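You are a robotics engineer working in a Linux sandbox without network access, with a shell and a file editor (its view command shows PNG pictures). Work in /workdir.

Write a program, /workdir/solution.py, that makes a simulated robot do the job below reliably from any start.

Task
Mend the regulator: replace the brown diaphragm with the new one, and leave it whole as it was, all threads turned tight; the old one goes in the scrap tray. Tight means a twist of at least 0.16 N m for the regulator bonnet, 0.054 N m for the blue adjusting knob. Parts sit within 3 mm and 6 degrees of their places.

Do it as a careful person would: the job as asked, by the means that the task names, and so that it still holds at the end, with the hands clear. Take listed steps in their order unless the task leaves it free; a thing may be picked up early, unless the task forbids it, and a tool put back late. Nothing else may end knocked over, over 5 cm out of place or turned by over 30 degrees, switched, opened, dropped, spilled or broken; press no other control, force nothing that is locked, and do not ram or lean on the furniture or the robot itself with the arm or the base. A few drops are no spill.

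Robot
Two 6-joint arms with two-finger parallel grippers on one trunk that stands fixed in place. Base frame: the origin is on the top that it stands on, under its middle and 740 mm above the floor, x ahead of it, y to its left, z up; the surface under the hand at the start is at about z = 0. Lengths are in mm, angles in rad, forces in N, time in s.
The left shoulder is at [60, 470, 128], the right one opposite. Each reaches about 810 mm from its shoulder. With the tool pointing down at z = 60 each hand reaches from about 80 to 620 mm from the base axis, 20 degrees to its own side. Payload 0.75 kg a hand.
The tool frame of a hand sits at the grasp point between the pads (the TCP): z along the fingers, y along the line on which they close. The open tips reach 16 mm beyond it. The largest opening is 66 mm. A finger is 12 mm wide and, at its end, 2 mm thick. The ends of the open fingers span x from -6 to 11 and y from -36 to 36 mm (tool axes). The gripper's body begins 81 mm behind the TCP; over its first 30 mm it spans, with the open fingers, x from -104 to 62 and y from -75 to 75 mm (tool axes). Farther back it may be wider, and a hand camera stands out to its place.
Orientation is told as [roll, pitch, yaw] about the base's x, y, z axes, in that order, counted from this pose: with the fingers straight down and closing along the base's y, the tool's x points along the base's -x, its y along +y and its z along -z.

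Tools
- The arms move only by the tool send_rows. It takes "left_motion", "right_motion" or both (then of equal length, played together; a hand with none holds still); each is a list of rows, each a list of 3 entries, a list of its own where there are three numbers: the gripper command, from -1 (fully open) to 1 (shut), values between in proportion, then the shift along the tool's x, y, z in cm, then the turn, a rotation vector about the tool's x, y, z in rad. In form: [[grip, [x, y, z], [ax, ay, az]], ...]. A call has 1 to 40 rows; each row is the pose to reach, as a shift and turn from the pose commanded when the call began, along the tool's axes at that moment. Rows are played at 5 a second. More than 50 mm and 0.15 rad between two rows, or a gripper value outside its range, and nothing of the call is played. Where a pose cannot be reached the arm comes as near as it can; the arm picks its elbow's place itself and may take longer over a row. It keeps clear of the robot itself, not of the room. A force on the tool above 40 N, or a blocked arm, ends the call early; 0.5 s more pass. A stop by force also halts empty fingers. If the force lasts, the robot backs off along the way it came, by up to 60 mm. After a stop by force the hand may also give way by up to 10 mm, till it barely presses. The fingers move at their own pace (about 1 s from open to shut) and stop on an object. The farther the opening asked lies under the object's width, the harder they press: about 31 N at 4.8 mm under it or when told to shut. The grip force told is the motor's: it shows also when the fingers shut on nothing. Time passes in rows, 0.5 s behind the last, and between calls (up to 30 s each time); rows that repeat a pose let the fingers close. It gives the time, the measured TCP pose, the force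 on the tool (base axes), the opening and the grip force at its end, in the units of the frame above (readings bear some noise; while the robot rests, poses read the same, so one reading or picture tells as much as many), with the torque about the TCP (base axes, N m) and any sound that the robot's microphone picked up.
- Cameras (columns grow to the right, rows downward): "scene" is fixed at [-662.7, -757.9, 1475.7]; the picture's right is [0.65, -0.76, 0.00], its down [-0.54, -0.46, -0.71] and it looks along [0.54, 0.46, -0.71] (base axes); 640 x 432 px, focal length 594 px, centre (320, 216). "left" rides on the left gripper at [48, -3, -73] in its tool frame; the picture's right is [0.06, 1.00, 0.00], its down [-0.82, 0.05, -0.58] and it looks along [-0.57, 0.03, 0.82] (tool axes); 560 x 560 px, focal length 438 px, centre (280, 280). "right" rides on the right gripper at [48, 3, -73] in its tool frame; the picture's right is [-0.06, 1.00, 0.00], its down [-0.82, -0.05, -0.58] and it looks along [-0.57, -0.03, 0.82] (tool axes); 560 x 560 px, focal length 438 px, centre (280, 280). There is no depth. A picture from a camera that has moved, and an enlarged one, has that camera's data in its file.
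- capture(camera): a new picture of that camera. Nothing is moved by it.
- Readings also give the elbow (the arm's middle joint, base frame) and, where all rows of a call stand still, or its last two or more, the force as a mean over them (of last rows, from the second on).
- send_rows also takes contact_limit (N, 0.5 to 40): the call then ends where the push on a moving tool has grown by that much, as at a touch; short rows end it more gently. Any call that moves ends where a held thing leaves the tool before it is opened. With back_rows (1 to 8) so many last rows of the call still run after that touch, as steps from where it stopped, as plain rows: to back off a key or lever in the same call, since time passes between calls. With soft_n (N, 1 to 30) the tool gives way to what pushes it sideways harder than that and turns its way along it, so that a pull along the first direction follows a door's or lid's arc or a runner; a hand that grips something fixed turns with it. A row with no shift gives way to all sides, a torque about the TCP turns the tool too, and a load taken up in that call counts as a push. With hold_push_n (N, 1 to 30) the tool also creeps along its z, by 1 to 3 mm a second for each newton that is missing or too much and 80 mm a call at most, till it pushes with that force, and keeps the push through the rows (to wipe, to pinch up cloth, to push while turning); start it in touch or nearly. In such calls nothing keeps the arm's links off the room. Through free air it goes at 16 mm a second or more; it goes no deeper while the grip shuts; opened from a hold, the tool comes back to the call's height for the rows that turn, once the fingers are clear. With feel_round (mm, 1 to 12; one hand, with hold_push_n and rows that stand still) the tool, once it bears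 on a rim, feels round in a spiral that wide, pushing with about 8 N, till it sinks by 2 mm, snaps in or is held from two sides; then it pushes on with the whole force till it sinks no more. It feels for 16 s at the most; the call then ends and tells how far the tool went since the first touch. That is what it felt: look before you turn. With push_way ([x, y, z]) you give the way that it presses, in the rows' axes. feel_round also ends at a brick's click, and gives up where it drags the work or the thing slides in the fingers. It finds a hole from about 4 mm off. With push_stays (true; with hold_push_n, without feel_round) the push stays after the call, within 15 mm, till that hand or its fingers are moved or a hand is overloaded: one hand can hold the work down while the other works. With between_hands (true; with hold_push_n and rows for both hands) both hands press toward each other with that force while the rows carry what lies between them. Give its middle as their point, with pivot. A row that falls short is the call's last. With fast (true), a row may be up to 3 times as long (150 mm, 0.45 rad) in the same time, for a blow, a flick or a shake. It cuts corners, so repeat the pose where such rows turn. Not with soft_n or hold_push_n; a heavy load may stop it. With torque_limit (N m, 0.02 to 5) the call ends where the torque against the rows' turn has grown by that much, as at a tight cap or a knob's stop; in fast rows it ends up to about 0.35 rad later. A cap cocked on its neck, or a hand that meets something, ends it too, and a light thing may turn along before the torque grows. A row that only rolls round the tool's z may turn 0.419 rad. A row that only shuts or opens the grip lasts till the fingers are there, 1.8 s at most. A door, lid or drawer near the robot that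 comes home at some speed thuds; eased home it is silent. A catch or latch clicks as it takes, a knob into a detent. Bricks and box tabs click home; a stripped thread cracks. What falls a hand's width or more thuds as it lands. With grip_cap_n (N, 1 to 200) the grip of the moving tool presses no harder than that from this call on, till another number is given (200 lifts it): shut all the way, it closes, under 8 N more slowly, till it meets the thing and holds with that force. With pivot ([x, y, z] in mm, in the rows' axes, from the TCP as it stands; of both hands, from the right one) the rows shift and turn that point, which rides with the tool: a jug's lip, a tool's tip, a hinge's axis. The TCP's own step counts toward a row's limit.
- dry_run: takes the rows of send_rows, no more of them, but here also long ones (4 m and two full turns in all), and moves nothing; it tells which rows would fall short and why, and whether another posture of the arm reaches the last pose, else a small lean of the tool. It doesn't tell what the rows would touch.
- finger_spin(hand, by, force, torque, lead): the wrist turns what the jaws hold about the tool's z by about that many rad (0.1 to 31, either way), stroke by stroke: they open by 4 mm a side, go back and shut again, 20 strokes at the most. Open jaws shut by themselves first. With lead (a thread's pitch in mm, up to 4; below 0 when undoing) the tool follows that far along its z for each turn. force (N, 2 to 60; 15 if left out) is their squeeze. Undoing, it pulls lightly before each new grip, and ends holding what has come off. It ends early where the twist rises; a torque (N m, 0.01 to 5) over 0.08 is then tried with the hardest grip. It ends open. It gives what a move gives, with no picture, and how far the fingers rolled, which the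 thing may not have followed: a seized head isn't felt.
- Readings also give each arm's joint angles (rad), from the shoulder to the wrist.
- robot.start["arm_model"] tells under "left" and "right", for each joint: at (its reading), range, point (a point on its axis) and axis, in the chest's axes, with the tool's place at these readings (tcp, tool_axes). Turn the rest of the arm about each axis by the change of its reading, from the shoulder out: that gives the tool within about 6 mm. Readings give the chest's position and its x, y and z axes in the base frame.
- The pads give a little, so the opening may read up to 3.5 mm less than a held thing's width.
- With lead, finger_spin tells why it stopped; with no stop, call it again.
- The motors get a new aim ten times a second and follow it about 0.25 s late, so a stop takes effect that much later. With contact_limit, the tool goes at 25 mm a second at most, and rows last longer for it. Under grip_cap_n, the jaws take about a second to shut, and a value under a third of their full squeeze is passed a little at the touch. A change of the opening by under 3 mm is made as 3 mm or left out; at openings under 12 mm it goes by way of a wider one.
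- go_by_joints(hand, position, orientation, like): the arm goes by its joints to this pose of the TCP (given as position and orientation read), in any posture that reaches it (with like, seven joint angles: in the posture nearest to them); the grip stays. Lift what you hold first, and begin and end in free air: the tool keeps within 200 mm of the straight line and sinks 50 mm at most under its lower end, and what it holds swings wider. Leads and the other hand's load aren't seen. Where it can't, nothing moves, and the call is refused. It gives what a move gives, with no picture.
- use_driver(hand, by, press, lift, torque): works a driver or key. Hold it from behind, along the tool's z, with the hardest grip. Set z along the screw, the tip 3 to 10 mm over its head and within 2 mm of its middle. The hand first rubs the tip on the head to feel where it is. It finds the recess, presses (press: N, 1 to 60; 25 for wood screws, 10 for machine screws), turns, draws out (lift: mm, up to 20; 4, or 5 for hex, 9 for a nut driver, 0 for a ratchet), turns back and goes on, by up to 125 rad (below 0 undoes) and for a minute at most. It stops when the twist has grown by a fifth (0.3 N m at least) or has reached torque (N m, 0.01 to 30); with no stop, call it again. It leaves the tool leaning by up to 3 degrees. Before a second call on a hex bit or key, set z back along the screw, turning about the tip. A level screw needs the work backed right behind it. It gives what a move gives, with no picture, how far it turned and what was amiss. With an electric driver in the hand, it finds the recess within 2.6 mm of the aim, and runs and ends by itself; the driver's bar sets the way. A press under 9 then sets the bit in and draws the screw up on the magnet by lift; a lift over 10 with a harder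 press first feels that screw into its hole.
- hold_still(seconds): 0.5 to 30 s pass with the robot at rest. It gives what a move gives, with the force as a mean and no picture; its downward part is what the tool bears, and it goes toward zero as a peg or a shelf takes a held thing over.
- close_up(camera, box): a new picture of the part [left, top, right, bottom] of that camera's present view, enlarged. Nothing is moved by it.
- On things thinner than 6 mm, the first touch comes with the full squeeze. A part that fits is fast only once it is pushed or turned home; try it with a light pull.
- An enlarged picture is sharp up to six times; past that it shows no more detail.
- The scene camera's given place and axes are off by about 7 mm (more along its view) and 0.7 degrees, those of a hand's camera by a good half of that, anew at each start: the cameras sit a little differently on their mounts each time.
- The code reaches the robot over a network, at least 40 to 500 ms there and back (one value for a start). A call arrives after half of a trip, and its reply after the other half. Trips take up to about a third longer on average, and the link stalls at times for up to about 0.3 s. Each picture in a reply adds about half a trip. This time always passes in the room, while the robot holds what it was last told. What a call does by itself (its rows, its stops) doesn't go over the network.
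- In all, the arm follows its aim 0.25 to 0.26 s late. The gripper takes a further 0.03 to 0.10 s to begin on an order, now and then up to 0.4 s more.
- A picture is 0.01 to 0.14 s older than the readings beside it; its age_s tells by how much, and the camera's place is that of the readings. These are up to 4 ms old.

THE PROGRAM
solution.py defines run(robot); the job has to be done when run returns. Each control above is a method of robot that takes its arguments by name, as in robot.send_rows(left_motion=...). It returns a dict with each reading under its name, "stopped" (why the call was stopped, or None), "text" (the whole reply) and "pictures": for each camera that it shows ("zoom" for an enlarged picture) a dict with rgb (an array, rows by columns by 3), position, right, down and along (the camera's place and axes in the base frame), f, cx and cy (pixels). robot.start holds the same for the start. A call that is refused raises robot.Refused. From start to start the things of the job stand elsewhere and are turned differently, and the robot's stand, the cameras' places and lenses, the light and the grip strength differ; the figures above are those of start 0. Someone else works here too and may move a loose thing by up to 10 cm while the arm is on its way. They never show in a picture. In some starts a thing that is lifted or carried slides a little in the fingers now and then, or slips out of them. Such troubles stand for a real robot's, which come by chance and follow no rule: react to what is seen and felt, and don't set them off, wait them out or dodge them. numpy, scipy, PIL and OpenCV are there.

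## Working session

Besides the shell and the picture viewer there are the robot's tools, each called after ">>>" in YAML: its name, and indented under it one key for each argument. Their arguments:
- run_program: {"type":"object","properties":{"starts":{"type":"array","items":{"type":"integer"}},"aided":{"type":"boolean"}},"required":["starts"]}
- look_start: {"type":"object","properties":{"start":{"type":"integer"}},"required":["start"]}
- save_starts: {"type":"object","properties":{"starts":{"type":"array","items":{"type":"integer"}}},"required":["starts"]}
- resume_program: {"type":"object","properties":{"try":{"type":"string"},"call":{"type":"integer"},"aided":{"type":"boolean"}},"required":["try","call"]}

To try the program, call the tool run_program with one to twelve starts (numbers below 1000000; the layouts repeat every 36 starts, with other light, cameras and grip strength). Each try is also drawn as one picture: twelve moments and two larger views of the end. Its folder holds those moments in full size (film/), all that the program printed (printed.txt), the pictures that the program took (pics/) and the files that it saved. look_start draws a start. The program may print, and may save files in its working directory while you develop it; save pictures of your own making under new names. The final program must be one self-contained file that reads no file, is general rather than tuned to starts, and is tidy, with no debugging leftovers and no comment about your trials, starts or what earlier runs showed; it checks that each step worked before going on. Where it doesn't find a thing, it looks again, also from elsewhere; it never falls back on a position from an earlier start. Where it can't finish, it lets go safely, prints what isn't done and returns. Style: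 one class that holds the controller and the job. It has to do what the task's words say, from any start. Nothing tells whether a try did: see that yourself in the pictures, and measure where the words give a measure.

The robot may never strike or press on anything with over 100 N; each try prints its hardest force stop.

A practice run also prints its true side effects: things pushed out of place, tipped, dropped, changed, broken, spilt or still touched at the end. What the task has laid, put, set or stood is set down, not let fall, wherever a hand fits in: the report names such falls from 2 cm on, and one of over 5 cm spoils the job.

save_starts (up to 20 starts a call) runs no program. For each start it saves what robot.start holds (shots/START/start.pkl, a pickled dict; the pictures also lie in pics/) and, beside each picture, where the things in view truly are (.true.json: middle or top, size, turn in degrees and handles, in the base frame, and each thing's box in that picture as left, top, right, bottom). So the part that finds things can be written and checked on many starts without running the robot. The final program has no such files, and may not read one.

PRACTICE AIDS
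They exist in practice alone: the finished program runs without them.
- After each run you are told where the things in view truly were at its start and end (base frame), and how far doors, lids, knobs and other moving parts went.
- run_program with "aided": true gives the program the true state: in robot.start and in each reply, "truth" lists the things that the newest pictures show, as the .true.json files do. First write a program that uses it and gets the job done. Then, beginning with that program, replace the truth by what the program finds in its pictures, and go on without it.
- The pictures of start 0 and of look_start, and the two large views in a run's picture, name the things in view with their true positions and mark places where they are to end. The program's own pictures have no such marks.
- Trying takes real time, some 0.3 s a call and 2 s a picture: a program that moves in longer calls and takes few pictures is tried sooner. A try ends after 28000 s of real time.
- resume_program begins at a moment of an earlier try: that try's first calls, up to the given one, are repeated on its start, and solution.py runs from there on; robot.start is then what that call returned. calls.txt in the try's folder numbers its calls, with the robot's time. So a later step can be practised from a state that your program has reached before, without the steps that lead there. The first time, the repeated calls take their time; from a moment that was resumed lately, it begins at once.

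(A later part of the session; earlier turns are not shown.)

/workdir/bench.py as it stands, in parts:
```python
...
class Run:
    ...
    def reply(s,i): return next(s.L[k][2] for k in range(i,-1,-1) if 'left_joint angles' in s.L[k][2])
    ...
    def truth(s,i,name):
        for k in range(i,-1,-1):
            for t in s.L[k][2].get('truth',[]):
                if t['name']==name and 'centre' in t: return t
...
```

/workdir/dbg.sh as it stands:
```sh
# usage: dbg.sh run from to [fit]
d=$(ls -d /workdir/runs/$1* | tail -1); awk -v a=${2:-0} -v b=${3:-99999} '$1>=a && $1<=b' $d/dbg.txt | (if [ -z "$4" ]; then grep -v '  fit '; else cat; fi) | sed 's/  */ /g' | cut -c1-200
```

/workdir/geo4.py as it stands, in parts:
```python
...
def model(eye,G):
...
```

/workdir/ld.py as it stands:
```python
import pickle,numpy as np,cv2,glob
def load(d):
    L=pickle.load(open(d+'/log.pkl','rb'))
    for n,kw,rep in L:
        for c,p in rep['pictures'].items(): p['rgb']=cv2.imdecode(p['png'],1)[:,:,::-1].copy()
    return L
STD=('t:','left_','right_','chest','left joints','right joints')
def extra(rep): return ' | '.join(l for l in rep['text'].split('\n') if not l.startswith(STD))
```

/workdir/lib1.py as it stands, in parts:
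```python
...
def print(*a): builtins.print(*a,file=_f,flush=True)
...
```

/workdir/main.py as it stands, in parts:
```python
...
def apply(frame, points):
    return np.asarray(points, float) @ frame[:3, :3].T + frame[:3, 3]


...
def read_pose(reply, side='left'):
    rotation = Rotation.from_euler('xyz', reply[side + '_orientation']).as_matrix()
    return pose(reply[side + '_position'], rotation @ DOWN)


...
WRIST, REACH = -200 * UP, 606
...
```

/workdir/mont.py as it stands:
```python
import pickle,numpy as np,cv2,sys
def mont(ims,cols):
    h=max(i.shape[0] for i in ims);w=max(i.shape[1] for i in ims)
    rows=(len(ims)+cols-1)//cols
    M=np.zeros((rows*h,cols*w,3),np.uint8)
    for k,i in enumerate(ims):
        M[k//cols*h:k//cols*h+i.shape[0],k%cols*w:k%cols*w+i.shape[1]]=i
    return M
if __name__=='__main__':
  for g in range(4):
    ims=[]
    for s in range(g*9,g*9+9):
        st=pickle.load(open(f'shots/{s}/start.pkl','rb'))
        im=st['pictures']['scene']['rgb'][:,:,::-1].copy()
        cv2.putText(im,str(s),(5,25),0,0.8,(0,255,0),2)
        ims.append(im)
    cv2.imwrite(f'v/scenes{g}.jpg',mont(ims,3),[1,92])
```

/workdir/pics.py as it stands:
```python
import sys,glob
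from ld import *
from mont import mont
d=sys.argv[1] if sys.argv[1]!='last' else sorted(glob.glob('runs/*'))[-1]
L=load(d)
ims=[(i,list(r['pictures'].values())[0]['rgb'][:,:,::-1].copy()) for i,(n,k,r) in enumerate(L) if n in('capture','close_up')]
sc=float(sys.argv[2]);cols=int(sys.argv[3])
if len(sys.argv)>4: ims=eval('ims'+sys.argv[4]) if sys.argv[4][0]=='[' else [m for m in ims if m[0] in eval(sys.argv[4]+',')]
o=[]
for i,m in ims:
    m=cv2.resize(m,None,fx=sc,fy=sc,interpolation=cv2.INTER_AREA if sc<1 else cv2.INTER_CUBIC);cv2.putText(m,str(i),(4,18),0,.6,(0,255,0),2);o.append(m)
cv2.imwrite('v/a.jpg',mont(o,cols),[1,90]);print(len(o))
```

>>> run_program:
  starts: [17,9,2,10,11,12]
  aided: true

```text
start 17: the program ran to its end; ended at 850 s after 432 calls; force stops 0; side effects: bench gloves was pushed out of place; picture: runs/034_start17/film.png
truly, at the start (base frame, mm): new diaphragm middle [15.0, 186.0, 9.0], turned 165.0 degrees; regulator bonnet middle [150.0, 320.0, 84.0], turned -90.0 degrees; blue adjusting knob middle [150.0, 320.0, 129.0], turned -90.0 degrees; scrap tray top [166.0, 94.0, 4.0], turned -166.0 degrees; leaflet middle [354.0, 363.0, 133.0], turned -88.0 degrees; hose chart middle [530.0, -450.0, 148.0], turned -90.0 degrees; red hose plug middle [268.0, -360.0, 9.0], turned -90.0 degrees; red hose middle [175.0, -287.0, 5.0]; red hose plug middle [268.0, -215.0, 9.0], turned -90.0 degrees; blue hose plug middle [268.0, -155.0, 9.0], turned -90.0 degrees
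truly, at the end (base frame, mm): regulator bonnet middle [150.0, 320.0, 84.0], turned 6.0 degrees; blue adjusting knob middle [150.0, 320.0, 129.0], turned 6.0 degrees; brown diaphragm middle [165.0, 95.0, 13.0], turned 97.0 degrees; scrap tray top [166.0, 94.0, 4.0], turned -166.0 degrees; leaflet middle [318.0, 491.0, 133.0], turned -90.0 degrees; hose chart middle [530.0, -450.0, 148.0], turned -90.0 degrees; red hose plug middle [268.0, -360.0, 9.0], turned -90.0 degrees; scrap tray middle [166.0, 94.0, 15.0], turned -166.0 degrees; red hose middle [175.0, -287.0, 5.0]; red hose plug middle [268.0, -215.0, 9.0], turned -90.0 degrees; blue hose plug middle [268.0, -155.0, 9.0], turned -90.0 degrees
The regulator is mended.
calls 433 t 850.0 cpu 19

start 9: the program ran to its end; ended at 881 s after 483 calls; force stops 0; side effects: none; picture: runs/034_start9/film.png
truly, at the start (base frame, mm): new diaphragm middle [152.0, -41.0, 9.0], turned 156.0 degrees; regulator bonnet middle [200.0, 120.0, 84.0], turned -90.0 degrees; blue adjusting knob middle [200.0, 120.0, 129.0], turned -90.0 degrees; scrap tray top [141.0, -166.0, 4.0], turned -29.0 degrees; leaflet middle [413.0, 178.0, 133.0], turned -86.0 degrees; scrap tray middle [141.0, -166.0, 15.0], turned -29.0 degrees; work gloves middle [468.0, 526.0, 13.0], turned -170.0 degrees; blue hose plug middle [318.0, -355.0, 9.0], turned -90.0 degrees
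truly, at the end (base frame, mm): regulator bonnet middle [200.0, 120.0, 84.0], turned -2.0 degrees; blue adjusting knob middle [200.0, 120.0, 129.0], turned -2.0 degrees; brown diaphragm middle [143.0, -168.0, 13.0], turned 105.0 degrees; scrap tray top [141.0, -167.0, 4.0], turned -29.0 degrees; leaflet middle [413.0, 178.0, 133.0], turned -86.0 degrees; red hose plug middle [318.0, -415.0, 9.0], turned -90.0 degrees; red hose middle [225.0, -487.0, 5.0]; red hose plug middle [318.0, -560.0, 9.0], turned -90.0 degrees; blue hose plug middle [318.0, -355.0, 9.0], turned -90.0 degrees; hose chart middle [580.0, -650.0, 148.0], turned -90.0 degrees; scrap tray middle [141.0, -167.0, 15.0], turned -29.0 degrees
The regulator is mended.
calls 484 t 881.4 cpu 20

start 2: the program ran to its end; ended at 783 s after 365 calls; force stops 0; side effects: none; picture: runs/034_start2/film.png
truly, at the start (base frame, mm): new diaphragm middle [36.0, 145.0, 9.0], turned -128.0 degrees; regulator bonnet middle [150.0, 320.0, 84.0], turned -90.0 degrees; blue adjusting knob middle [150.0, 320.0, 129.0], turned -90.0 degrees; scrap tray top [272.0, 44.0, 4.0], turned -80.0 degrees; leaflet middle [384.0, 376.0, 133.0], turned -77.0 degrees; hose chart middle [530.0, -450.0, 148.0], turned -90.0 degrees; red hose plug middle [268.0, -360.0, 9.0], turned -90.0 degrees; red hose middle [175.0, -287.0, 5.0]; scrap tray middle [272.0, 44.0, 15.0], turned -80.0 degrees; work gloves middle [418.0, 726.0, 13.0], turned -170.0 degrees; blue hose plug middle [268.0, -155.0, 9.0], turned -90.0 degrees
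truly, at the end (base frame, mm): new diaphragm middle [131.0, 203.0, 9.0], turned -135.0 degrees; green spring middle [407.0, 79.0, 16.0], turned -167.0 degrees; spring button middle [407.0, 79.0, 36.0], turned -168.0 degrees; regulator bonnet middle [266.0, 176.0, 32.0], turned 34.0 degrees; blue adjusting knob middle [266.0, 176.0, 80.0], turned 30.0 degrees; brown diaphragm middle [274.0, 43.0, 13.0], turned 160.0 degrees; scrap tray top [272.0, 44.0, 4.0], turned -80.0 degrees; hose chart middle [530.0, -450.0, 148.0], turned -90.0 degrees; red hose plug middle [268.0, -360.0, 9.0], turned -90.0 degrees; leaflet middle [384.0, 376.0, 133.0], turned -77.0 degrees; red hose middle [175.0, -287.0, 5.0]; scrap tray middle [272.0, 44.0, 15.0], turned -80.0 degrees; blue hose plug middle [268.0, -155.0, 9.0], turned -90.0 degrees
Stopped: the new diaphragm could not be put in its place. Not done: fit the new diaphragm; put back the spring; put back and tighten the bonnet; tighten the knob.
calls 366 t 783.0 cpu 21

start 10: the program ran to its end; ended at 809 s after 401 calls; force stops 0; side effects: none; picture: runs/034_start10/film.png
truly, at the start (base frame, mm): new diaphragm middle [148.0, 179.0, 9.0], turned 34.0 degrees; regulator bonnet middle [250.0, 170.0, 84.0], turned -90.0 degrees; blue adjusting knob middle [250.0, 170.0, 129.0], turned -90.0 degrees; scrap tray top [298.0, -147.0, 4.0], turned -107.0 degrees; leaflet middle [439.0, 195.0, 133.0], turned -99.0 degrees; red hose middle [275.0, -437.0, 5.0]; red hose plug middle [368.0, -510.0, 9.0], turned -90.0 degrees; red hose plug middle [368.0, -365.0, 9.0], turned -90.0 degrees; blue hose plug middle [368.0, -305.0, 9.0], turned -90.0 degrees; work gloves middle [518.0, 576.0,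 13.0], turned -170.0 degrees; hose chart middle [630.0, -600.0, 148.0], turned -90.0 degrees
truly, at the end (base frame, mm): regulator bonnet middle [250.0, 170.0, 84.0], turned -143.0 degrees; blue adjusting knob middle [250.0, 170.0, 129.0], turned -143.0 degrees; brown diaphragm middle [300.0, -149.0, 13.0], turned 155.0 degrees; scrap tray top [298.0, -149.0, 4.0], turned -107.0 degrees; leaflet middle [439.0, 195.0, 133.0], turned -99.0 degrees; red hose middle [275.0, -437.0, 5.0]; red hose plug middle [368.0, -510.0, 9.0], turned -90.0 degrees; red hose plug middle [368.0, -365.0, 9.0], turned -90.0 degrees; blue hose plug middle [368.0, -305.0, 9.0], turned -90.0 degrees; scrap tray middle [298.0, -149.0, 15.0], turned -107.0 degrees; hose chart middle [630.0, -600.0, 148.0], turned -90.0 degrees
The regulator is mended.
calls 402 t 809.3 cpu 19

start 11: the program ran to its end; ended at 872 s after 412 calls; force stops 0; side effects: none; picture: runs/034_start11/film.png
truly, at the start (base frame, mm): new diaphragm middle [83.0, 223.0, 9.0], turned -119.0 degrees; regulator bonnet middle [200.0, 320.0, 84.0], turned -90.0 degrees; blue adjusting knob middle [200.0, 320.0, 129.0], turned -90.0 degrees; scrap tray top [208.0, 124.0, 4.0], turned 6.0 degrees; leaflet middle [439.0, 266.0, 133.0], turned -84.0 degrees; red hose plug middle [318.0, -360.0, 9.0], turned -90.0 degrees; hose chart middle [580.0, -450.0, 148.0], turned -90.0 degrees; red hose middle [225.0, -287.0, 5.0]; scrap tray middle [208.0, 124.0, 15.0], turned 6.0 degrees; red hose plug middle [318.0, -215.0, 9.0], turned -90.0 degrees; blue hose plug middle [318.0, -155.0, 9.0], turned -90.0 degrees
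truly, at the end (base frame, mm): regulator bonnet middle [200.0, 320.0, 84.0], turned -1.0 degrees; blue adjusting knob middle [200.0, 320.0, 129.0], turned -1.0 degrees; brown diaphragm middle [211.0, 124.0, 13.0], turned 139.0 degrees; scrap tray top [208.0, 123.0, 4.0], turned 6.0 degrees; leaflet middle [448.0, 266.0, 133.0], turned -86.0 degrees; scrap tray middle [208.0, 123.0, 15.0], turned 6.0 degrees; red hose plug middle [318.0, -360.0, 9.0], turned -90.0 degrees; hose chart middle [580.0, -450.0, 148.0], turned -90.0 degrees; red hose middle [225.0, -287.0, 5.0]; red hose plug middle [318.0, -215.0, 9.0], turned -90.0 degrees; blue hose plug middle [318.0, -155.0, 9.0], turned -90.0 degrees
The regulator is mended.
calls 413 t 871.5 cpu 20

start 12: the program ran to its end; ended at 391 s after 167 calls; force stops 1, the hardest at 40 N; side effects: reg perished is still touched; picture: runs/034_start12/film.png
truly, at the start (base frame, mm): new diaphragm middle [273.0, 139.0, 9.0], turned 23.0 degrees; regulator bonnet middle [200.0, 320.0, 84.0], turned -90.0 degrees; blue adjusting knob middle [200.0, 320.0, 129.0], turned -90.0 degrees; leaflet middle [506.0, 381.0, 133.0], turned -97.0 degrees; red hose plug middle [318.0, -360.0, 9.0], turned -90.0 degrees; hose chart middle [580.0, -450.0, 148.0], turned -90.0 degrees; red hose middle [225.0, -287.0, 5.0]; red hose plug middle [318.0, -215.0, 9.0], turned -90.0 degrees; scrap tray middle [89.0, 130.0, 15.0], turned -39.0 degrees
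truly, at the end (base frame, mm): new diaphragm middle [273.0, 139.0, 9.0], turned 23.0 degrees; green spring middle [365.0, 538.0, 13.0], turned 46.0 degrees; spring button middle [136.0, 695.0, 12.0], turned 46.0 degrees; regulator bonnet middle [369.0, 116.0, 27.0], turned 50.0 degrees; blue adjusting knob middle [401.0, 80.0, 22.0], turned 52.0 degrees; brown diaphragm middle [172.0, 503.0, 23.0], turned -31.0 degrees; red hose plug middle [318.0, -360.0, 9.0], turned -90.0 degrees; leaflet middle [506.0, 381.0, 133.0], turned -97.0 degrees; hose chart middle [580.0, -450.0, 148.0], turned -90.0 degrees; red hose middle [225.0, -287.0, 5.0]; scrap tray middle [89.0, 130.0, 15.0], turned -39.0 degrees
Stopped: the bonnet was not found. Not done: take off the bonnet; take out the spring; scrap the brown diaphragm; fit the new diaphragm; put back the spring; put back and tighten the bonnet; tighten the knob.
calls 168 t 391.2 cpu 14
```

```bash
cd /workdir && sh dbg.sh 034_start12 85 135 | grep -v -E 'in reach|admits|TRUE blue' | cut -c1-190
```

```text
 85 site view -> <[200.9 328.1 -0.3] t0.0 y1> 
 85 knob_height -> 152.81 
 85 < back_off_knob -> None 
 85 > bring bonnet g t=213.1
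 85 > unscrew_bonnet t=213.1
 85 > unscrew bonnet 21.99 t=213.1
 87 roll 3.50 -> True q6 -2.70 T[0.1, 0.03, 0.0] F[1.5, -2.2, 1.3] <[199.7 329.5 179.1] t0.3 y161>
 88 move -> True n=1 at <[200.3 327.8 107.2] t0.1 y161> err [ 0.5 0.5 -0.4] F[0.2, 1.2, 4.6]
 88 settle -> True n=0 at <[200.3 327.8 107.2] t0.1 y161> err [ 0.5 0.5 -0.4] F[0.2, 1.2, 4.6]
 89 shut 200 -> None gap 38.6 force 33.2
 90 TRUE regulator bonnet [200.0, 320.0, 85.0] tilt 0 [53.0, 117.0]
 90 roll -4.40 0.25 -1.05 -> True q6 1.68 T[-0.07, -0.21, -0.08] F[-0.7, -0.2, 4.4] <[201.2 327.9 106.2] t0.1 y52>
 92 roll 4.38 -> True q6 -2.68 T[0.12, 0.1, -0.02] F[4.0, -4.5, 0.7] <[201.3 329.3 104.9] t0.5 y162>
 93 settle -> True n=1 at <[201. 328.8 106.3] t0.2 y162> err [-0.3 -0.5 0.5] F[2.6, -4.2, -2.4]
 94 shut 200 -> None gap 39.1 force 33.2
 95 TRUE regulator bonnet [200.0, 320.0, 86.0] tilt 0 [54.0, 118.0]
 95 roll -4.40 0.25 -1.05 -> True q6 1.70 T[0.0, -0.06, -0.03] F[3.3, -2.0, 1.8] <[200.8 327.8 107.3] t0.2 y53>
 97 roll 4.40 -> True q6 -2.68 T[-0.1, 0.05, 0.03] F[-1.3, 1.6, -2.7] <[201. 328.3 108.3] t0.3 y162>
 98 settle -> True n=1 at <[201.4 328.5 106.5] t0.2 y162> err [-0.6 -0.1 0.3] F[-3.6, 2.7, -1.2]
 99 shut 200 -> None gap 39.1 force 32.9
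 100 TRUE regulator bonnet [200.0, 320.0, 87.0] tilt 0 [55.0, 119.0]
 100 roll -4.40 0.25 -1.05 -> True q6 1.69 T[0.08, -0.06, -0.08] F[-4.1, 0.7, -3.5] <[200.6 327.3 107. ] t0.3 y53>
 102 roll 4.40 -> True q6 -2.69 T[-0.08, -0.1, -0.03] F[-0.1, -0.4, -0.3] <[202. 329.1 106.9] t0.4 y162>
 103 settle -> True n=1 at <[201.4 328.6 106.9] t0.4 y162> err [-0.6 -0.3 -0.1] F[-0.5, 2.0, -1.2]
 104 shut 200 -> None gap 38.3 force 33.0
 105 TRUE regulator bonnet [200.0, 320.0, 88.0] tilt 0 [56.0, 120.0]
 105 roll -4.40 0.25 -1.05 -> True q6 1.70 T[-0.2, -0.08, -0.04] F[-2.7, 1.9, 0.3] <[200.7 327.4 107.5] t0.3 y53>
 107 roll 4.41 -> True q6 -2.68 T[-0.26, -0.22, 0.03] F[-0.7, 1.7, -4.2] <[200.4 327.1 107.6] t0.3 y162>
 108 settle -> True n=1 at <[200.5 327.8 107.3] t0.7 y162> err [ 0.3 0.6 -0.5] F[-3.4, 3.4, -1.2]
 109 shut 200 -> None gap 39.4 force 32.9
 110 TRUE regulator bonnet [200.0, 320.0, 89.0] tilt 1 [56.0, 121.0]
 110 roll -4.40 0.25 -1.05 -> True q6 1.70 T[-0.25, -0.22, -0.06] F[1.3, -2.1, -0.6] <[201.6 327.7 107.4] t0.7 y53>
 110 < unscrew -> None 
 111 TRUE regulator bonnet [200.0, 321.0, 95.0] tilt 2 [62.0, 128.0]
 111 move -> True n=1 at <[202. 328.7 113.4] t1.1 y62> err [-0.4 -0.9 1. ] F[-0.2, -1.0, -9.5]
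 113 TRUE regulator bonnet [200.0, 320.0, 110.0] tilt 0 [78.0, 142.0]
 113 move -> True n=1 at <[201.6 329.2 163.8] t1.1 y62> err [ 0.3 -0.5 1.8] F[1.0, -1.1, -8.7]
 113 < unscrew_bonnet -> True 
 114 TRUE regulator bonnet [200.0, 319.0, 110.0] tilt 0 [78.0, 142.0]
 114 inspect -> True in_hand [ 0.52 0.63 50.64] axis [ 0. -0.7] place <[201.1 329.2 113.5] t1.7 y62>
 114 > park bonnet t=277.4
 115 TRUE regulator bonnet [200.0, 319.0, 111.0] tilt 0 [78.0, 143.0]
 115 choose -> <[260.5 510.1 50.6] t0.7 y11> 
 116 TRUE regulator bonnet [199.0, 320.0, 114.0] tilt 0 [82.0, 146.0]
 116 move -> True n=1 at <[201.3 329.6 167.9] t0.9 y62> err [ 0.3 -0.4 0.4] F[1.8, -1.7, -8.2]
 117 !! None heard: thud
 117 TRUE regulator bonnet [220.0, 398.0, 119.0] tilt 18 [77.0, 162.0]
 118 TRUE regulator bonnet [250.0, 492.0, 118.0] tilt 18 [76.0, 161.0]
 118 move -> True n=2 at <[262.2 508.3 168.4] t1.4 y11> err [-1.7 1.8 -0.2] F[-5.5, -1.6, -6.3]
 119 TRUE regulator bonnet [255.0, 494.0, 42.0] tilt 26 [-5.0, 88.0]
 119 move -> True n=1 at <[274.4 510.6 86.9] t3.5 y11> err [-13.9 -0.5 -14.2] F[-0.4, -1.3, 34.3]
 120 TRUE green spring [365.0, 538.0, 13.0] tilt 90 [-5.0, 31.0]
 120 inspect -> True in_hand [ 0.52 0.63 50.64] axis [ 0. -0.7] place <[277.3 510.4 36.1] t3.5 y11>
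 120 > set_down bonnet <[260. 510. 0.] t0.0 y11> t=293.4
 121 !! stopped in row 9 (left hand): the force on the tool passed its limit at 40 N (the readings are from after the stop); the commanded pose is now the measured one stops so far: 1, the h
 121 TRUE regulator bonnet [261.0, 493.0, 43.0] tilt 34 [-7.0, 92.0]
 121 move -> False n=1 at <[284.7 509.9 76.2] t6.0 y11> err [-24.1 0.2 -21.6] F[-1.5, -0.3, -1.6]
 121 < set_down -> None 
 121 < park -> False 
 122 inspect -> True in_hand [ 0.52 0.63 50.64] axis [ 0. -0.7] place <[289.3 509.8 25.8] t6.0 y11>
 122 > park bonnet t=296.6
 123 TRUE regulator bonnet [260.0, 494.0, 43.0] tilt 34 [-7.0, 92.0]
 123 choose -> <[400.3 99.6 50.6] t0.7 y-47> 
 124 !! None stops so far: 1, the hardest at 40 N
 124 TRUE regulator bonnet [259.0, 495.0, 109.0] tilt 34 [59.0, 158.0]
 124 move -> True n=1 at <[282.8 511.2 142.5] t5.4 y11> err [ 1.9 -1.3 3.3] F[1.8, 0.4, -8.2]
 125 !! None stops so far: 1, the hardest at 40 N
 125 TRUE regulator bonnet [327.0, 245.0, 109.0] tilt 39 [58.0, 160.0]
 126 !! None stops so far: 1, the hardest at 40 N
 126 TRUE regulator bonnet [371.0, 113.0, 108.0] tilt 41 [57.0, 159.0]
 126 move -> True n=2 at <[399.5 101.5 138.9] t1.2 y-47> err [ 0.8 -1.9 6.9] F[-11.3, 13.6, -6.1]
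 127 !! None stops so far: 1, the hardest at 40 N
 127 TRUE regulator bonnet [371.0, 114.0, 43.0] tilt 43 [-8.0, 95.0]
 127 move -> True n=1 at <[399.6 100.5 73.1] t0.4 y-48> err [ 0.7 -0.9 -0.4] F[4.7, -5.4, 8.8]
 128 inspect -> True in_hand [ 0.52 0.63 50.64] axis [ 0. -0.7] place <[399.2 101.8 22.1] t0.3 y-48>
 128 > set_down bonnet <[400. 100. 0.] t0.0 y-47> t=311.6
 129 !! None stops so far: 1, the hardest at 40 N
 129 TRUE regulator bonnet [366.0, 121.0, 40.0] tilt 66 [-11.0, 91.0]
 129 move -> True n=1 at <[401.6 100.1 51.7] t0.7 y-47> err [-1.3 -0.5 2.9] F[-0.9, -0.3, 5.9]
 130 TRUE regulator bonnet [365.0, 121.0, 40.0] tilt 67 [-11.0, 90.0]
 130 inspect -> True in_hand [ 0.52 0.63 50.64] axis [ 0. -0.7] place <[400.4 101.6 -0.3] t0.3 y-47>
 131 !! None stops so far: 1, the hardest at 40 N
 131 TRUE regulator bonnet [365.0, 122.0, 39.0] tilt 69 [-11.0, 89.0]
 131 creep -0.50 [ 0.52 0.63 50.64] -> True n=1 at <[401.2 100.4 48.8] t0.9 y-47> F[-8.8, 8.5, 1.1]
 131 > release bonnet t=315.9
 132 !! None stops so far: 1, the hardest at 40 N
 133 !! None stops so far: 1, the hardest at 40 N
 133 TRUE regulator bonnet [369.0, 116.0, 27.0] tilt 96 [-17.0, 72.0]
 134 !! None stops so far: 1, the hardest at 40 N
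 134 move -> True n=1 at <[403.6 100.3 121.4] t2.1 y-47> err [-1.2 0.3 9.4] F[1.4, -1.9, -5.5]
 135 detect view bonnet <[400.5 101.3 -1.9] t0.6 y-47> 40 -> None 
 135 < release -> None 
 135 < set_down -> None 
 135 < park -> False 
 135 > pick bonnet t=322.5
```

View /workdir/runs/034_start12/film.png

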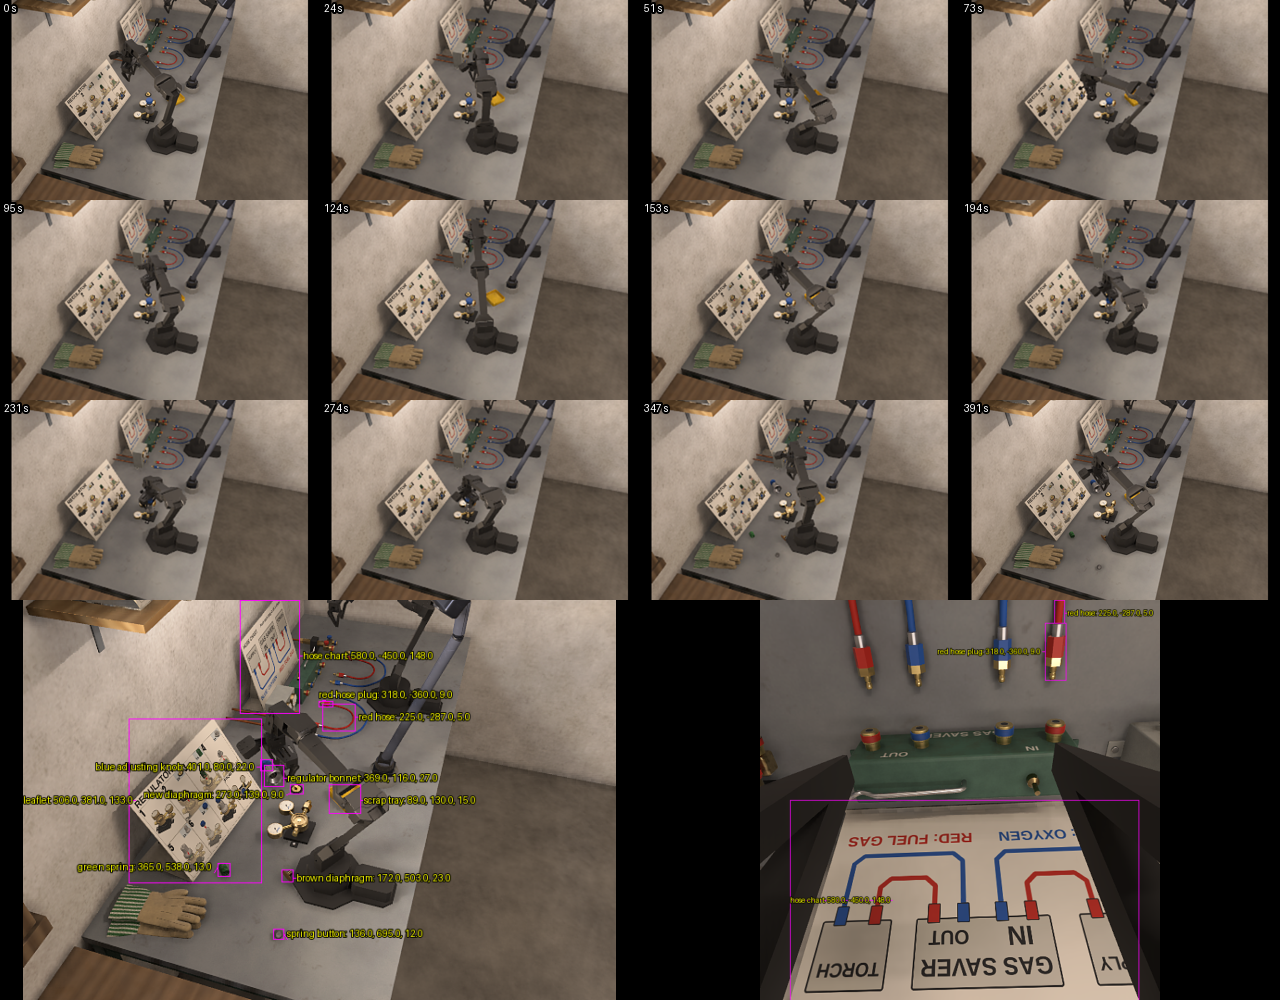

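```bash
cd /workdir && python3 pics.py runs/034_start12 0.75 4 112,114,120,128 && sh dbg.sh 034_start12 114 114 fit | cut -c1-120 | head -12; python3 - <<'EOF'
from ld import *
L=load('/workdir/runs/034_start12')
for i in range(109,120):
    if 'left_finger_gap' in L[i][2]: print(i,L[i][0],L[i][2]['t'],L[i][2]['left_finger_gap'],L[i][2]['left_gripper_force'],len(L[i][1].get('left_motion',[])))
EOF
```

```text
4
 114 TRUE regulator bonnet [200.0, 319.0, 110.0] tilt 0 [78.0, 142.0]
 114 fit bonnet fit(<[201.2 330. 113.1] t2.2 y62> 16 0.20)
 114 fit bonnet fit(<[200.5 328.1 108.8] t2.1 y62> 12 0.11)
 114 fit bonnet fit(<[199.6 325.6 104.2] t5.2 y62> 15 0.12)
 114 fit bonnet fit(<[201. 329. 118.5] t1.3 y62> 10 0.14)
 114 fit bonnet fit(<[200.4 326.3 101.6] t2.8 y62> 8 0.07)
 114 fit bonnet fit(<[200.6 326.8 90.3] t1.8 y62> 12 0.10)
 114 fit bonnet fit(<[200.7 326.8 88.1] t1.7 y62> 17 0.14)
 114 fit bonnet fit(<[199.2 324. 115.7] t7.8 y62> 5 0.06)
 114 fit bonnet fit(<[198.9 324.7 111.6] t7.2 y62> 20 0.20)
 114 fit bonnet fit(<[198.2 325.2 104.3] t6.2 y62> 12 0.10)
 114 fit bonnet fit(<[198.5 323.5 118. ] t9.6 y62> 6 0.07)
109 send_rows 267.4 39.4 32.9 2
110 send_rows 271.7 39.4 32.2 18
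111 send_rows 273.9 39.4 32.7 7
113 send_rows 277.4 38.3 33.0 12
116 send_rows 279.6 38.3 33.3 2
117 send_rows 285.1 38.3 33.2 24
118 send_rows 290.7 38.3 33.3 24
119 send_rows 293.4 38.0 33.2 10
```

View /workdir/v/a.jpg

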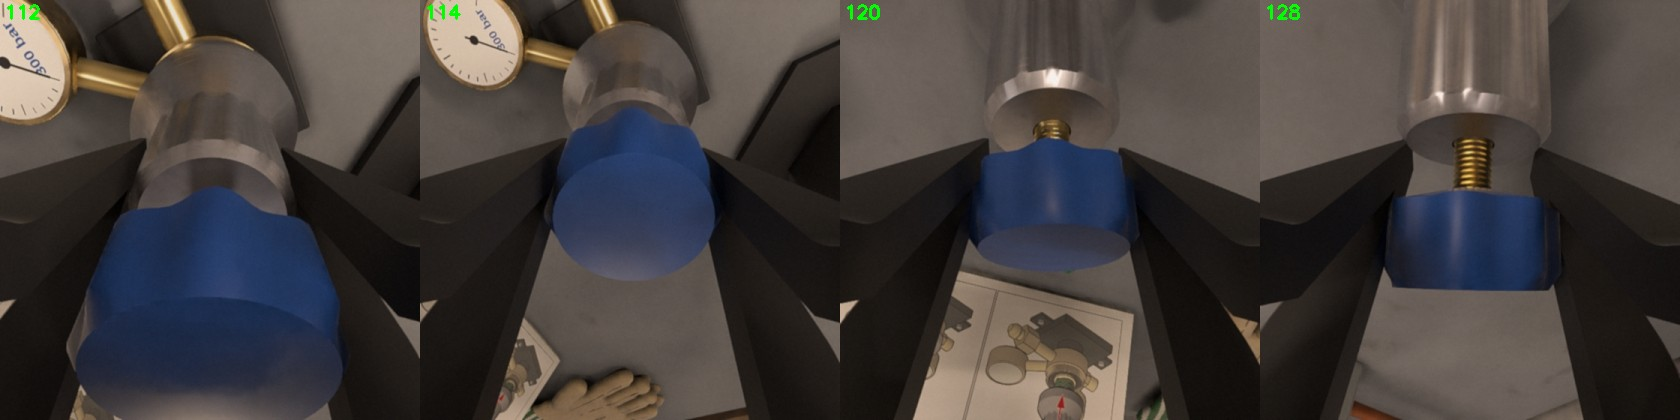

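```bash
cd /workdir && for r in 17 11; do sh dbg.sh 034_start$r | grep -E 'TRUE leaflet|choose|> (park|pick|discard|install|bring|search|unscrew_b|back)|heard' | cut -c1-110 | awk '$1<260'; echo; done
```

```text
 1 TRUE leaflet [354.0, 363.0, 133.0] tilt 0 [0.0, 265.0]
 57 > search scrap tray (view,view,view,view,view,view,view,view,view) t=160.4
 60 > search new diaphragm (view,view,view,view,view,view,view,view,view) t=168.0
 63 choose -> <[ 14.5 187.6 26. ] t40.1 y-152> 
 63 > bring new diaphragm g t=173.1
 63 > pick new diaphragm t=173.1
 65 choose -> <[ 14.5 187.6 26. ] t40.1 y-152> 
 78 > park new diaphragm t=198.1
 79 choose -> <[325.7 32. 26. ] t38.5 y-163> 
 83 TRUE leaflet [355.0, 362.0, 133.0] tilt 0 [0.0, 265.0]
 85 TRUE leaflet [361.0, 362.0, 133.0] tilt 0 [0.0, 265.0]
 87 TRUE leaflet [362.0, 362.0, 133.0] tilt 0 [0.0, 265.0]
 88 TRUE leaflet [362.0, 363.0, 133.0] tilt 0 [0.0, 265.0]
 90 TRUE leaflet [363.0, 363.0, 133.0] tilt 0 [0.0, 265.0]
 93 TRUE leaflet [364.0, 364.0, 133.0] tilt 0 [0.0, 265.0]
 94 TRUE leaflet [367.0, 364.0, 133.0] tilt 0 [0.0, 265.0]
 95 > back_off_knob t=226.5
 124 > bring bonnet g t=290.2
 124 > unscrew_bonnet t=290.2
 155 > park bonnet t=353.9
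 156 choose -> <[221.3 -30.3 52.4] t0.5 y-4> 
 167 > bring spring g t=376.4
 167 > pick spring t=376.4
 169 choose -> <[147. 315.1 85. ] t0.0 y46> 
 180 > park spring t=394.5
 181 choose -> <[409.9 79.6 23.4] t0.7 y-48> 
 183 TRUE leaflet [382.0, 359.0, 133.0] tilt 0 [0.0, 265.0]
 184 TRUE leaflet [399.0, 354.0, 133.0] tilt 0 [0.0, 265.0]
 194 > bring brown diaphragm g t=417.2
 194 > pick brown diaphragm t=417.2
 196 choose -> <[147. 315.1 80. ] t0.0 y46> 
 198 TRUE leaflet [318.0, 491.0, 133.0] tilt 0 [0.0, 265.0]
 210 > discard brown diaphragm t=439.8
 214 choose -> <[160.1 87.5 29. ] t4.1 y-127> 
 227 > bring new diaphragm g t=466.4
 227 > pick new diaphragm t=466.4
 229 choose -> <[316.7 30.5 22.8] t0.0 y-60> 
 242 > pick new diaphragm t=486.0
 244 choose -> <[315.5 31.2 21.4] t0.0 y-60> 
 253 > install new diaphragm t=495.6

 1 TRUE leaflet [439.0, 266.0, 133.0] tilt 0 [0.0, 265.0]
 58 > search scrap tray (view,view,view,view,view,view,view,view,view) t=163.4
 61 > search new diaphragm (view,view,view,view,view,view,view,view,view) t=170.6
 64 choose -> <[ 79.8 226. 24.5] t20.1 y-120> 
 64 > bring new diaphragm g t=174.5
 64 > pick new diaphragm t=174.5
 66 choose -> <[ 79.8 226. 24.5] t20.1 y-120> 
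 79 > park new diaphragm t=197.3
 80 choose -> <[247.7 523.3 24.4] t20.5 y-54> 
 97 > back_off_knob t=236.5
 124 > bring bonnet g t=303.2
 124 > unscrew_bonnet t=303.2
 152 > park bonnet t=367.1
 153 choose -> <[220. -29.9 50.6] t0.4 y-21> 
 165 > bring spring g t=392.0
 165 > pick spring t=392.0
 167 choose -> <[194.5 319.9 85.2] t0.0 y46> 
 180 > park spring t=412.6
 181 choose -> <[349.5 539.7 24. ] t0.6 y14> 
 185 TRUE leaflet [441.0, 266.0, 133.0] tilt 0 [0.0, 265.0]
 187 TRUE leaflet [446.0, 266.0, 133.0] tilt 0 [0.0, 265.0]
 189 TRUE leaflet [447.0, 266.0, 133.0] tilt 0 [0.0, 265.0]
 195 TRUE leaflet [448.0, 266.0, 133.0] tilt 0 [0.0, 265.0]
 197 > bring brown diaphragm g t=442.9
 197 > pick brown diaphragm t=442.9
 199 choose -> <[194.5 319.9 80.2] t0.0 y46> 
 211 > discard brown diaphragm t=466.2
 212 choose -> <[204.8 123.7 27.2] t0.2 y-85> 
 227 > bring new diaphragm g t=493.1
 227 > pick new diaphragm t=493.1
 229 choose -> <[257.6 509.1 23.8] t0.0 y11> 
 246 > install new diaphragm t=518.5
```

```bash
cd /workdir && sh dbg.sh 034_start2 | grep -E 'TRUE new|choose|detect view new|> (park|pick|discard|install|bring|search|reloc)|heard' | cut -c1-130 | head -70
```

```text
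 1 TRUE new diaphragm [36.0, 145.0, 9.0] tilt 0 [0.0, 18.0]
 57 > search scrap tray (view,view,view,view,view,view,view,view,view) t=169.8
 59 > search new diaphragm (view,view,view,view,view,view,view,view,view) t=175.8
 59 detect view new diaphragm <[203.8 299.8 0. ] t0.0 y0> 220 -> None 
 59 detect view new diaphragm <[156.4 185.2 0. ] t0.0 y0> 220 -> <[ 28.9 141.9 -0.6] t3.5 y0> 
 61 detect view new diaphragm <[ 28.9 141.9 -0.6] t3.5 y0> 40 -> <[ 28.1 142.7 -0.3] t1.6 y0> 
 62 choose -> <[ 34.1 144.2 25.5] t36.1 y-164> 
 62 > bring new diaphragm g t=181.9
 62 > pick new diaphragm t=181.9
 64 choose -> <[ 34.1 144.2 25.5] t36.1 y-164> 
 68 detect view new diaphragm <[ 28.1 142.7 -0.3] t1.6 y0> 40 -> <[ 27.3 141.6 -0.4] t0.7 y0> 
 72 detect view new diaphragm <[ 27.3 141.6 -0.4] t0.7 y0> 40 -> <[ 27.6 141.6 -0.1] t0.7 y0> 
 75 TRUE new diaphragm [37.0, 145.0, 18.0] tilt 1 [8.0, 27.0]
 76 > park new diaphragm t=207.0
 77 choose -> <[184.1 140.4 26. ] t35.2 y-173> 
 78 TRUE new diaphragm [37.0, 147.0, 37.0] tilt 1 [28.0, 47.0]
 79 TRUE new diaphragm [187.0, 144.0, 43.0] tilt 1 [34.0, 53.0]
 80 TRUE new diaphragm [186.0, 144.0, 33.0] tilt 1 [24.0, 43.0]
 82 TRUE new diaphragm [186.0, 144.0, 15.0] tilt 1 [6.0, 25.0]
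 84 TRUE new diaphragm [185.0, 145.0, 11.0] tilt 0 [2.0, 21.0]
 85 TRUE new diaphragm [185.0, 145.0, 9.0] tilt 0 [0.0, 19.0]
 86 TRUE new diaphragm [185.0, 144.0, 9.0] tilt 0 [0.0, 18.0]
 89 detect view new diaphragm <[177.9 140.8 -0.3] t1.0 y-173> 40 -> <[176.5 138.5 -0.6] t0.8 y-173> 
 115 > bring bonnet g t=291.1
 146 > park bonnet t=363.3
 147 choose -> <[261.4 169.3 52.3] t1.4 y-39> 
 162 > bring spring g t=391.6
 162 > pick spring t=391.6
 164 choose -> <[144.9 315.4 84.6] t0.0 y45> 
 174 > park spring t=411.8
 175 choose -> <[399.9 70.1 23.9] t0.3 y-32> 
 189 > bring brown diaphragm g t=438.1
 189 > pick brown diaphragm t=438.1
 191 choose -> <[144.9 315.4 79.6] t0.0 y45> 
 204 > discard brown diaphragm t=461.2
 205 choose -> <[266.4 35. 27.4] t0.4 y-65> 
 220 > bring new diaphragm g t=488.9
 220 > pick new diaphragm t=488.9
 222 choose -> <[176. 138.5 23. ] t4.0 y-2> 
 224 TRUE new diaphragm [131.0, 203.0, 9.0] tilt 0 [0.0, 18.0]
 227 detect view new diaphragm <[176.5 138.5 -0.6] t0.8 y-173> 40 -> None 
 228 > relocate new diaphragm t=502.9
 231 detect view new diaphragm <[176.5 138.5 -0.6] t0.8 y-173> 130 -> <[123.3 198.9 -1.2] t0.2 y0> 
 231 > pick new diaphragm t=512.2
 233 choose -> <[123.9 199.2 22.4] t4.0 y-146> 
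 236 detect view new diaphragm <[123.3 198.9 -1.2] t0.2 y0> 40 -> <[124.4 198.5 -0.8] t0.2 y-0> 
 242 detect view new diaphragm <[124.4 198.5 -0.8] t0.2 y-0> 40 -> None 
 243 > relocate new diaphragm t=530.8
 246 detect view new diaphragm <[124.4 198.5 -0.8] t0.2 y-0> 130 -> None 
 246 > search new diaphragm t=540.2
 248 detect view new diaphragm <[152. 179.8 0. ] t0.0 y0> 220 -> <[124.2 199.4 0.8] t0.8 y-0> 
 250 detect view new diaphragm <[124.2 199.4 0.8] t0.8 y-0> 40 -> <[124.3 199.4 0.7] t3.2 y0> 
 250 > pick new diaphragm t=550.7
 252 choose -> <[125.3 199.6 24.2] t4.0 y-128> 
 256 detect view new diaphragm <[124.3 199.4 0.7] t3.2 y0> 40 -> <[124.4 198.3 -0.8] t0.4 y0> 
 261 detect view new diaphragm <[124.4 198.3 -0.8] t0.4 y0> 40 -> None 
 262 > relocate new diaphragm t=570.2
 265 detect view new diaphragm <[124.4 198.3 -0.8] t0.4 y0> 130 -> None 
 265 > search new diaphragm t=578.6
 267 detect view new diaphragm <[151.4 176.9 0. ] t0.0 y0> 220 -> <[124. 199.7 0.6] t0.9 y-0> 
 269 detect view new diaphragm <[124. 199.7 0.6] t0.9 y-0> 40 -> <[124. 199.8 0.8] t3.3 y0> 
 269 > pick new diaphragm t=589.0
 271 choose -> <[125. 199.8 24.3] t4.0 y-128> 
 275 detect view new diaphragm <[124. 199.8 0.8] t3.3 y0> 40 -> <[124.5 198.4 -0.9] t0.4 y0> 
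 280 detect view new diaphragm <[124.5 198.4 -0.9] t0.4 y0> 40 -> None 
 281 > relocate new diaphragm t=608.7
 284 detect view new diaphragm <[124.5 198.4 -0.9] t0.4 y0> 130 -> None 
 284 > search new diaphragm t=617.1
 286 detect view new diaphragm <[154.6 175.2 0. ] t0.0 y0> 220 -> <[123.9 199.4 0.2] t1.5 y-0> 
 288 detect view new diaphragm <[123.9 199.4 0.2] t1.5 y-0> 40 -> <[124.1 199.8 0.1] t3.2 y0> 
```

```bash
cd /workdir && python3 pics.py runs/034_start2 0.7 4 236,242,246,261 && sh dbg.sh 034_start2 242 246 fit | cut -c1-120 | head -14; python3 - <<'EOF'
from bench import *
for p,cs in (('034_start17',(83,85,94,183)),('034_start11',(185,187))):
    R=Run(p);print(R.truth(1,'leaflet'))
    for i in cs:
        r=R.reply(i);t=read_pose(r);print(i,'elbow',r['left_elbow'],'wrist',apply(t,WRIST).round(),'tcp',t[:3,3])
print(R.job.model['point'],R.job.model['tcp'])
EOF
```

```text
4
 242 fit part fit(<[124.3 198.2 -1.1] t0.6 y0> 72 0.50)
 242 fit part fit(<[124.3 198.2 -1.1] t0.6 y0> 72 0.50)
 242 fit part fit(<[124.3 198.2 -1.1] t0.6 y0> 71 0.50)
 242 detect view new diaphragm <[124.4 198.5 -0.8] t0.2 y-0> 40 -> None 
 243 move -> True n=1 at <[128.2 199.4 52.1] t4.2 y-146> err [-1. 0.4 0.3] F[0.8, -1.4, -7.1]
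 243 > relocate new diaphragm t=530.8
 244 move -> True n=1 at <[124.7 199.4 259.5] t4.1 y-146> err [3.6 0. 0.5] F[-0.9, 7.6, -6.7]
 245 move -> True n=1 at <[103.3 295.8 305.4] t0.6 y-77> err [ 3.1 -0.8 -1.8] F[0.8, -2.2, -5.1]
 246 fit part fit(<[124.1 199.6 -0.5] t3.1 y0> 72 0.42)
 246 fit part fit(<[221.8 73.9 -0. ] t5.5 y0> 66 0.42)
 246 fit part fit(<[148.3 261.5 -0.9] t3.7 y0> 31 0.18)
 246 fit part fit(<[123.9 200.5 0.4] t0.8 y-0> 89 0.52)
 246 fit part fit(<[221.6 74.3 0.5] t5.6 y0> 66 0.42)
 246 fit part fit(<[144.9 263.2 0.8] t2.0 y0> 31 0.18)
{'name': 'leaflet', 'centre': [354.0, 363.0, 133.0], 'size': [420.0, 193.0, 265.0], 'yaw': -88.0, 'tilt': 0, 'foot_top_z': [0.0, 265.0]}
83 elbow [241.0, 278.9, 283.9] wrist [441.  69. 204.] tcp [326.9  39.1  43.1]
85 elbow [245.0, 275.0, 273.9] wrist [443.  68. 185.] tcp [328.2  39.8  23.6]
94 elbow [255.1, 280.0, 267.1] wrist [465.  76. 203.] tcp [348.5  45.1  43.5]
183 elbow [166.9, 346.0, 386.9] wrist [356. 128. 306.] tcp [362.1 134.4 106.2]
{'name': 'leaflet', 'centre': [439.0, 266.0, 133.0], 'size': [420.0, 193.0, 265.0], 'yaw': -84.0, 'tilt': 0, 'foot_top_z': [0.0, 265.0]}
185 elbow [116.9, 483.2, 428.0] wrist [351. 537. 248.] tcp [358.2 536.   48.3]
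187 elbow [128.9, 486.1, 425.9] wrist [350. 538. 230.] tcp [357.5 536.9  29.8]
[[60.0, 470.0, -48.0], [60.0, 470.0, 0.0], [60.0, 470.0, 0.0], [51.0, 476.4, 305.7], [200.5, 369.2, 384.2], [275.2, 315.6, 423.4], [274.1, 316.6, 318.7]] [273.2, 317.4, 223.7]
```

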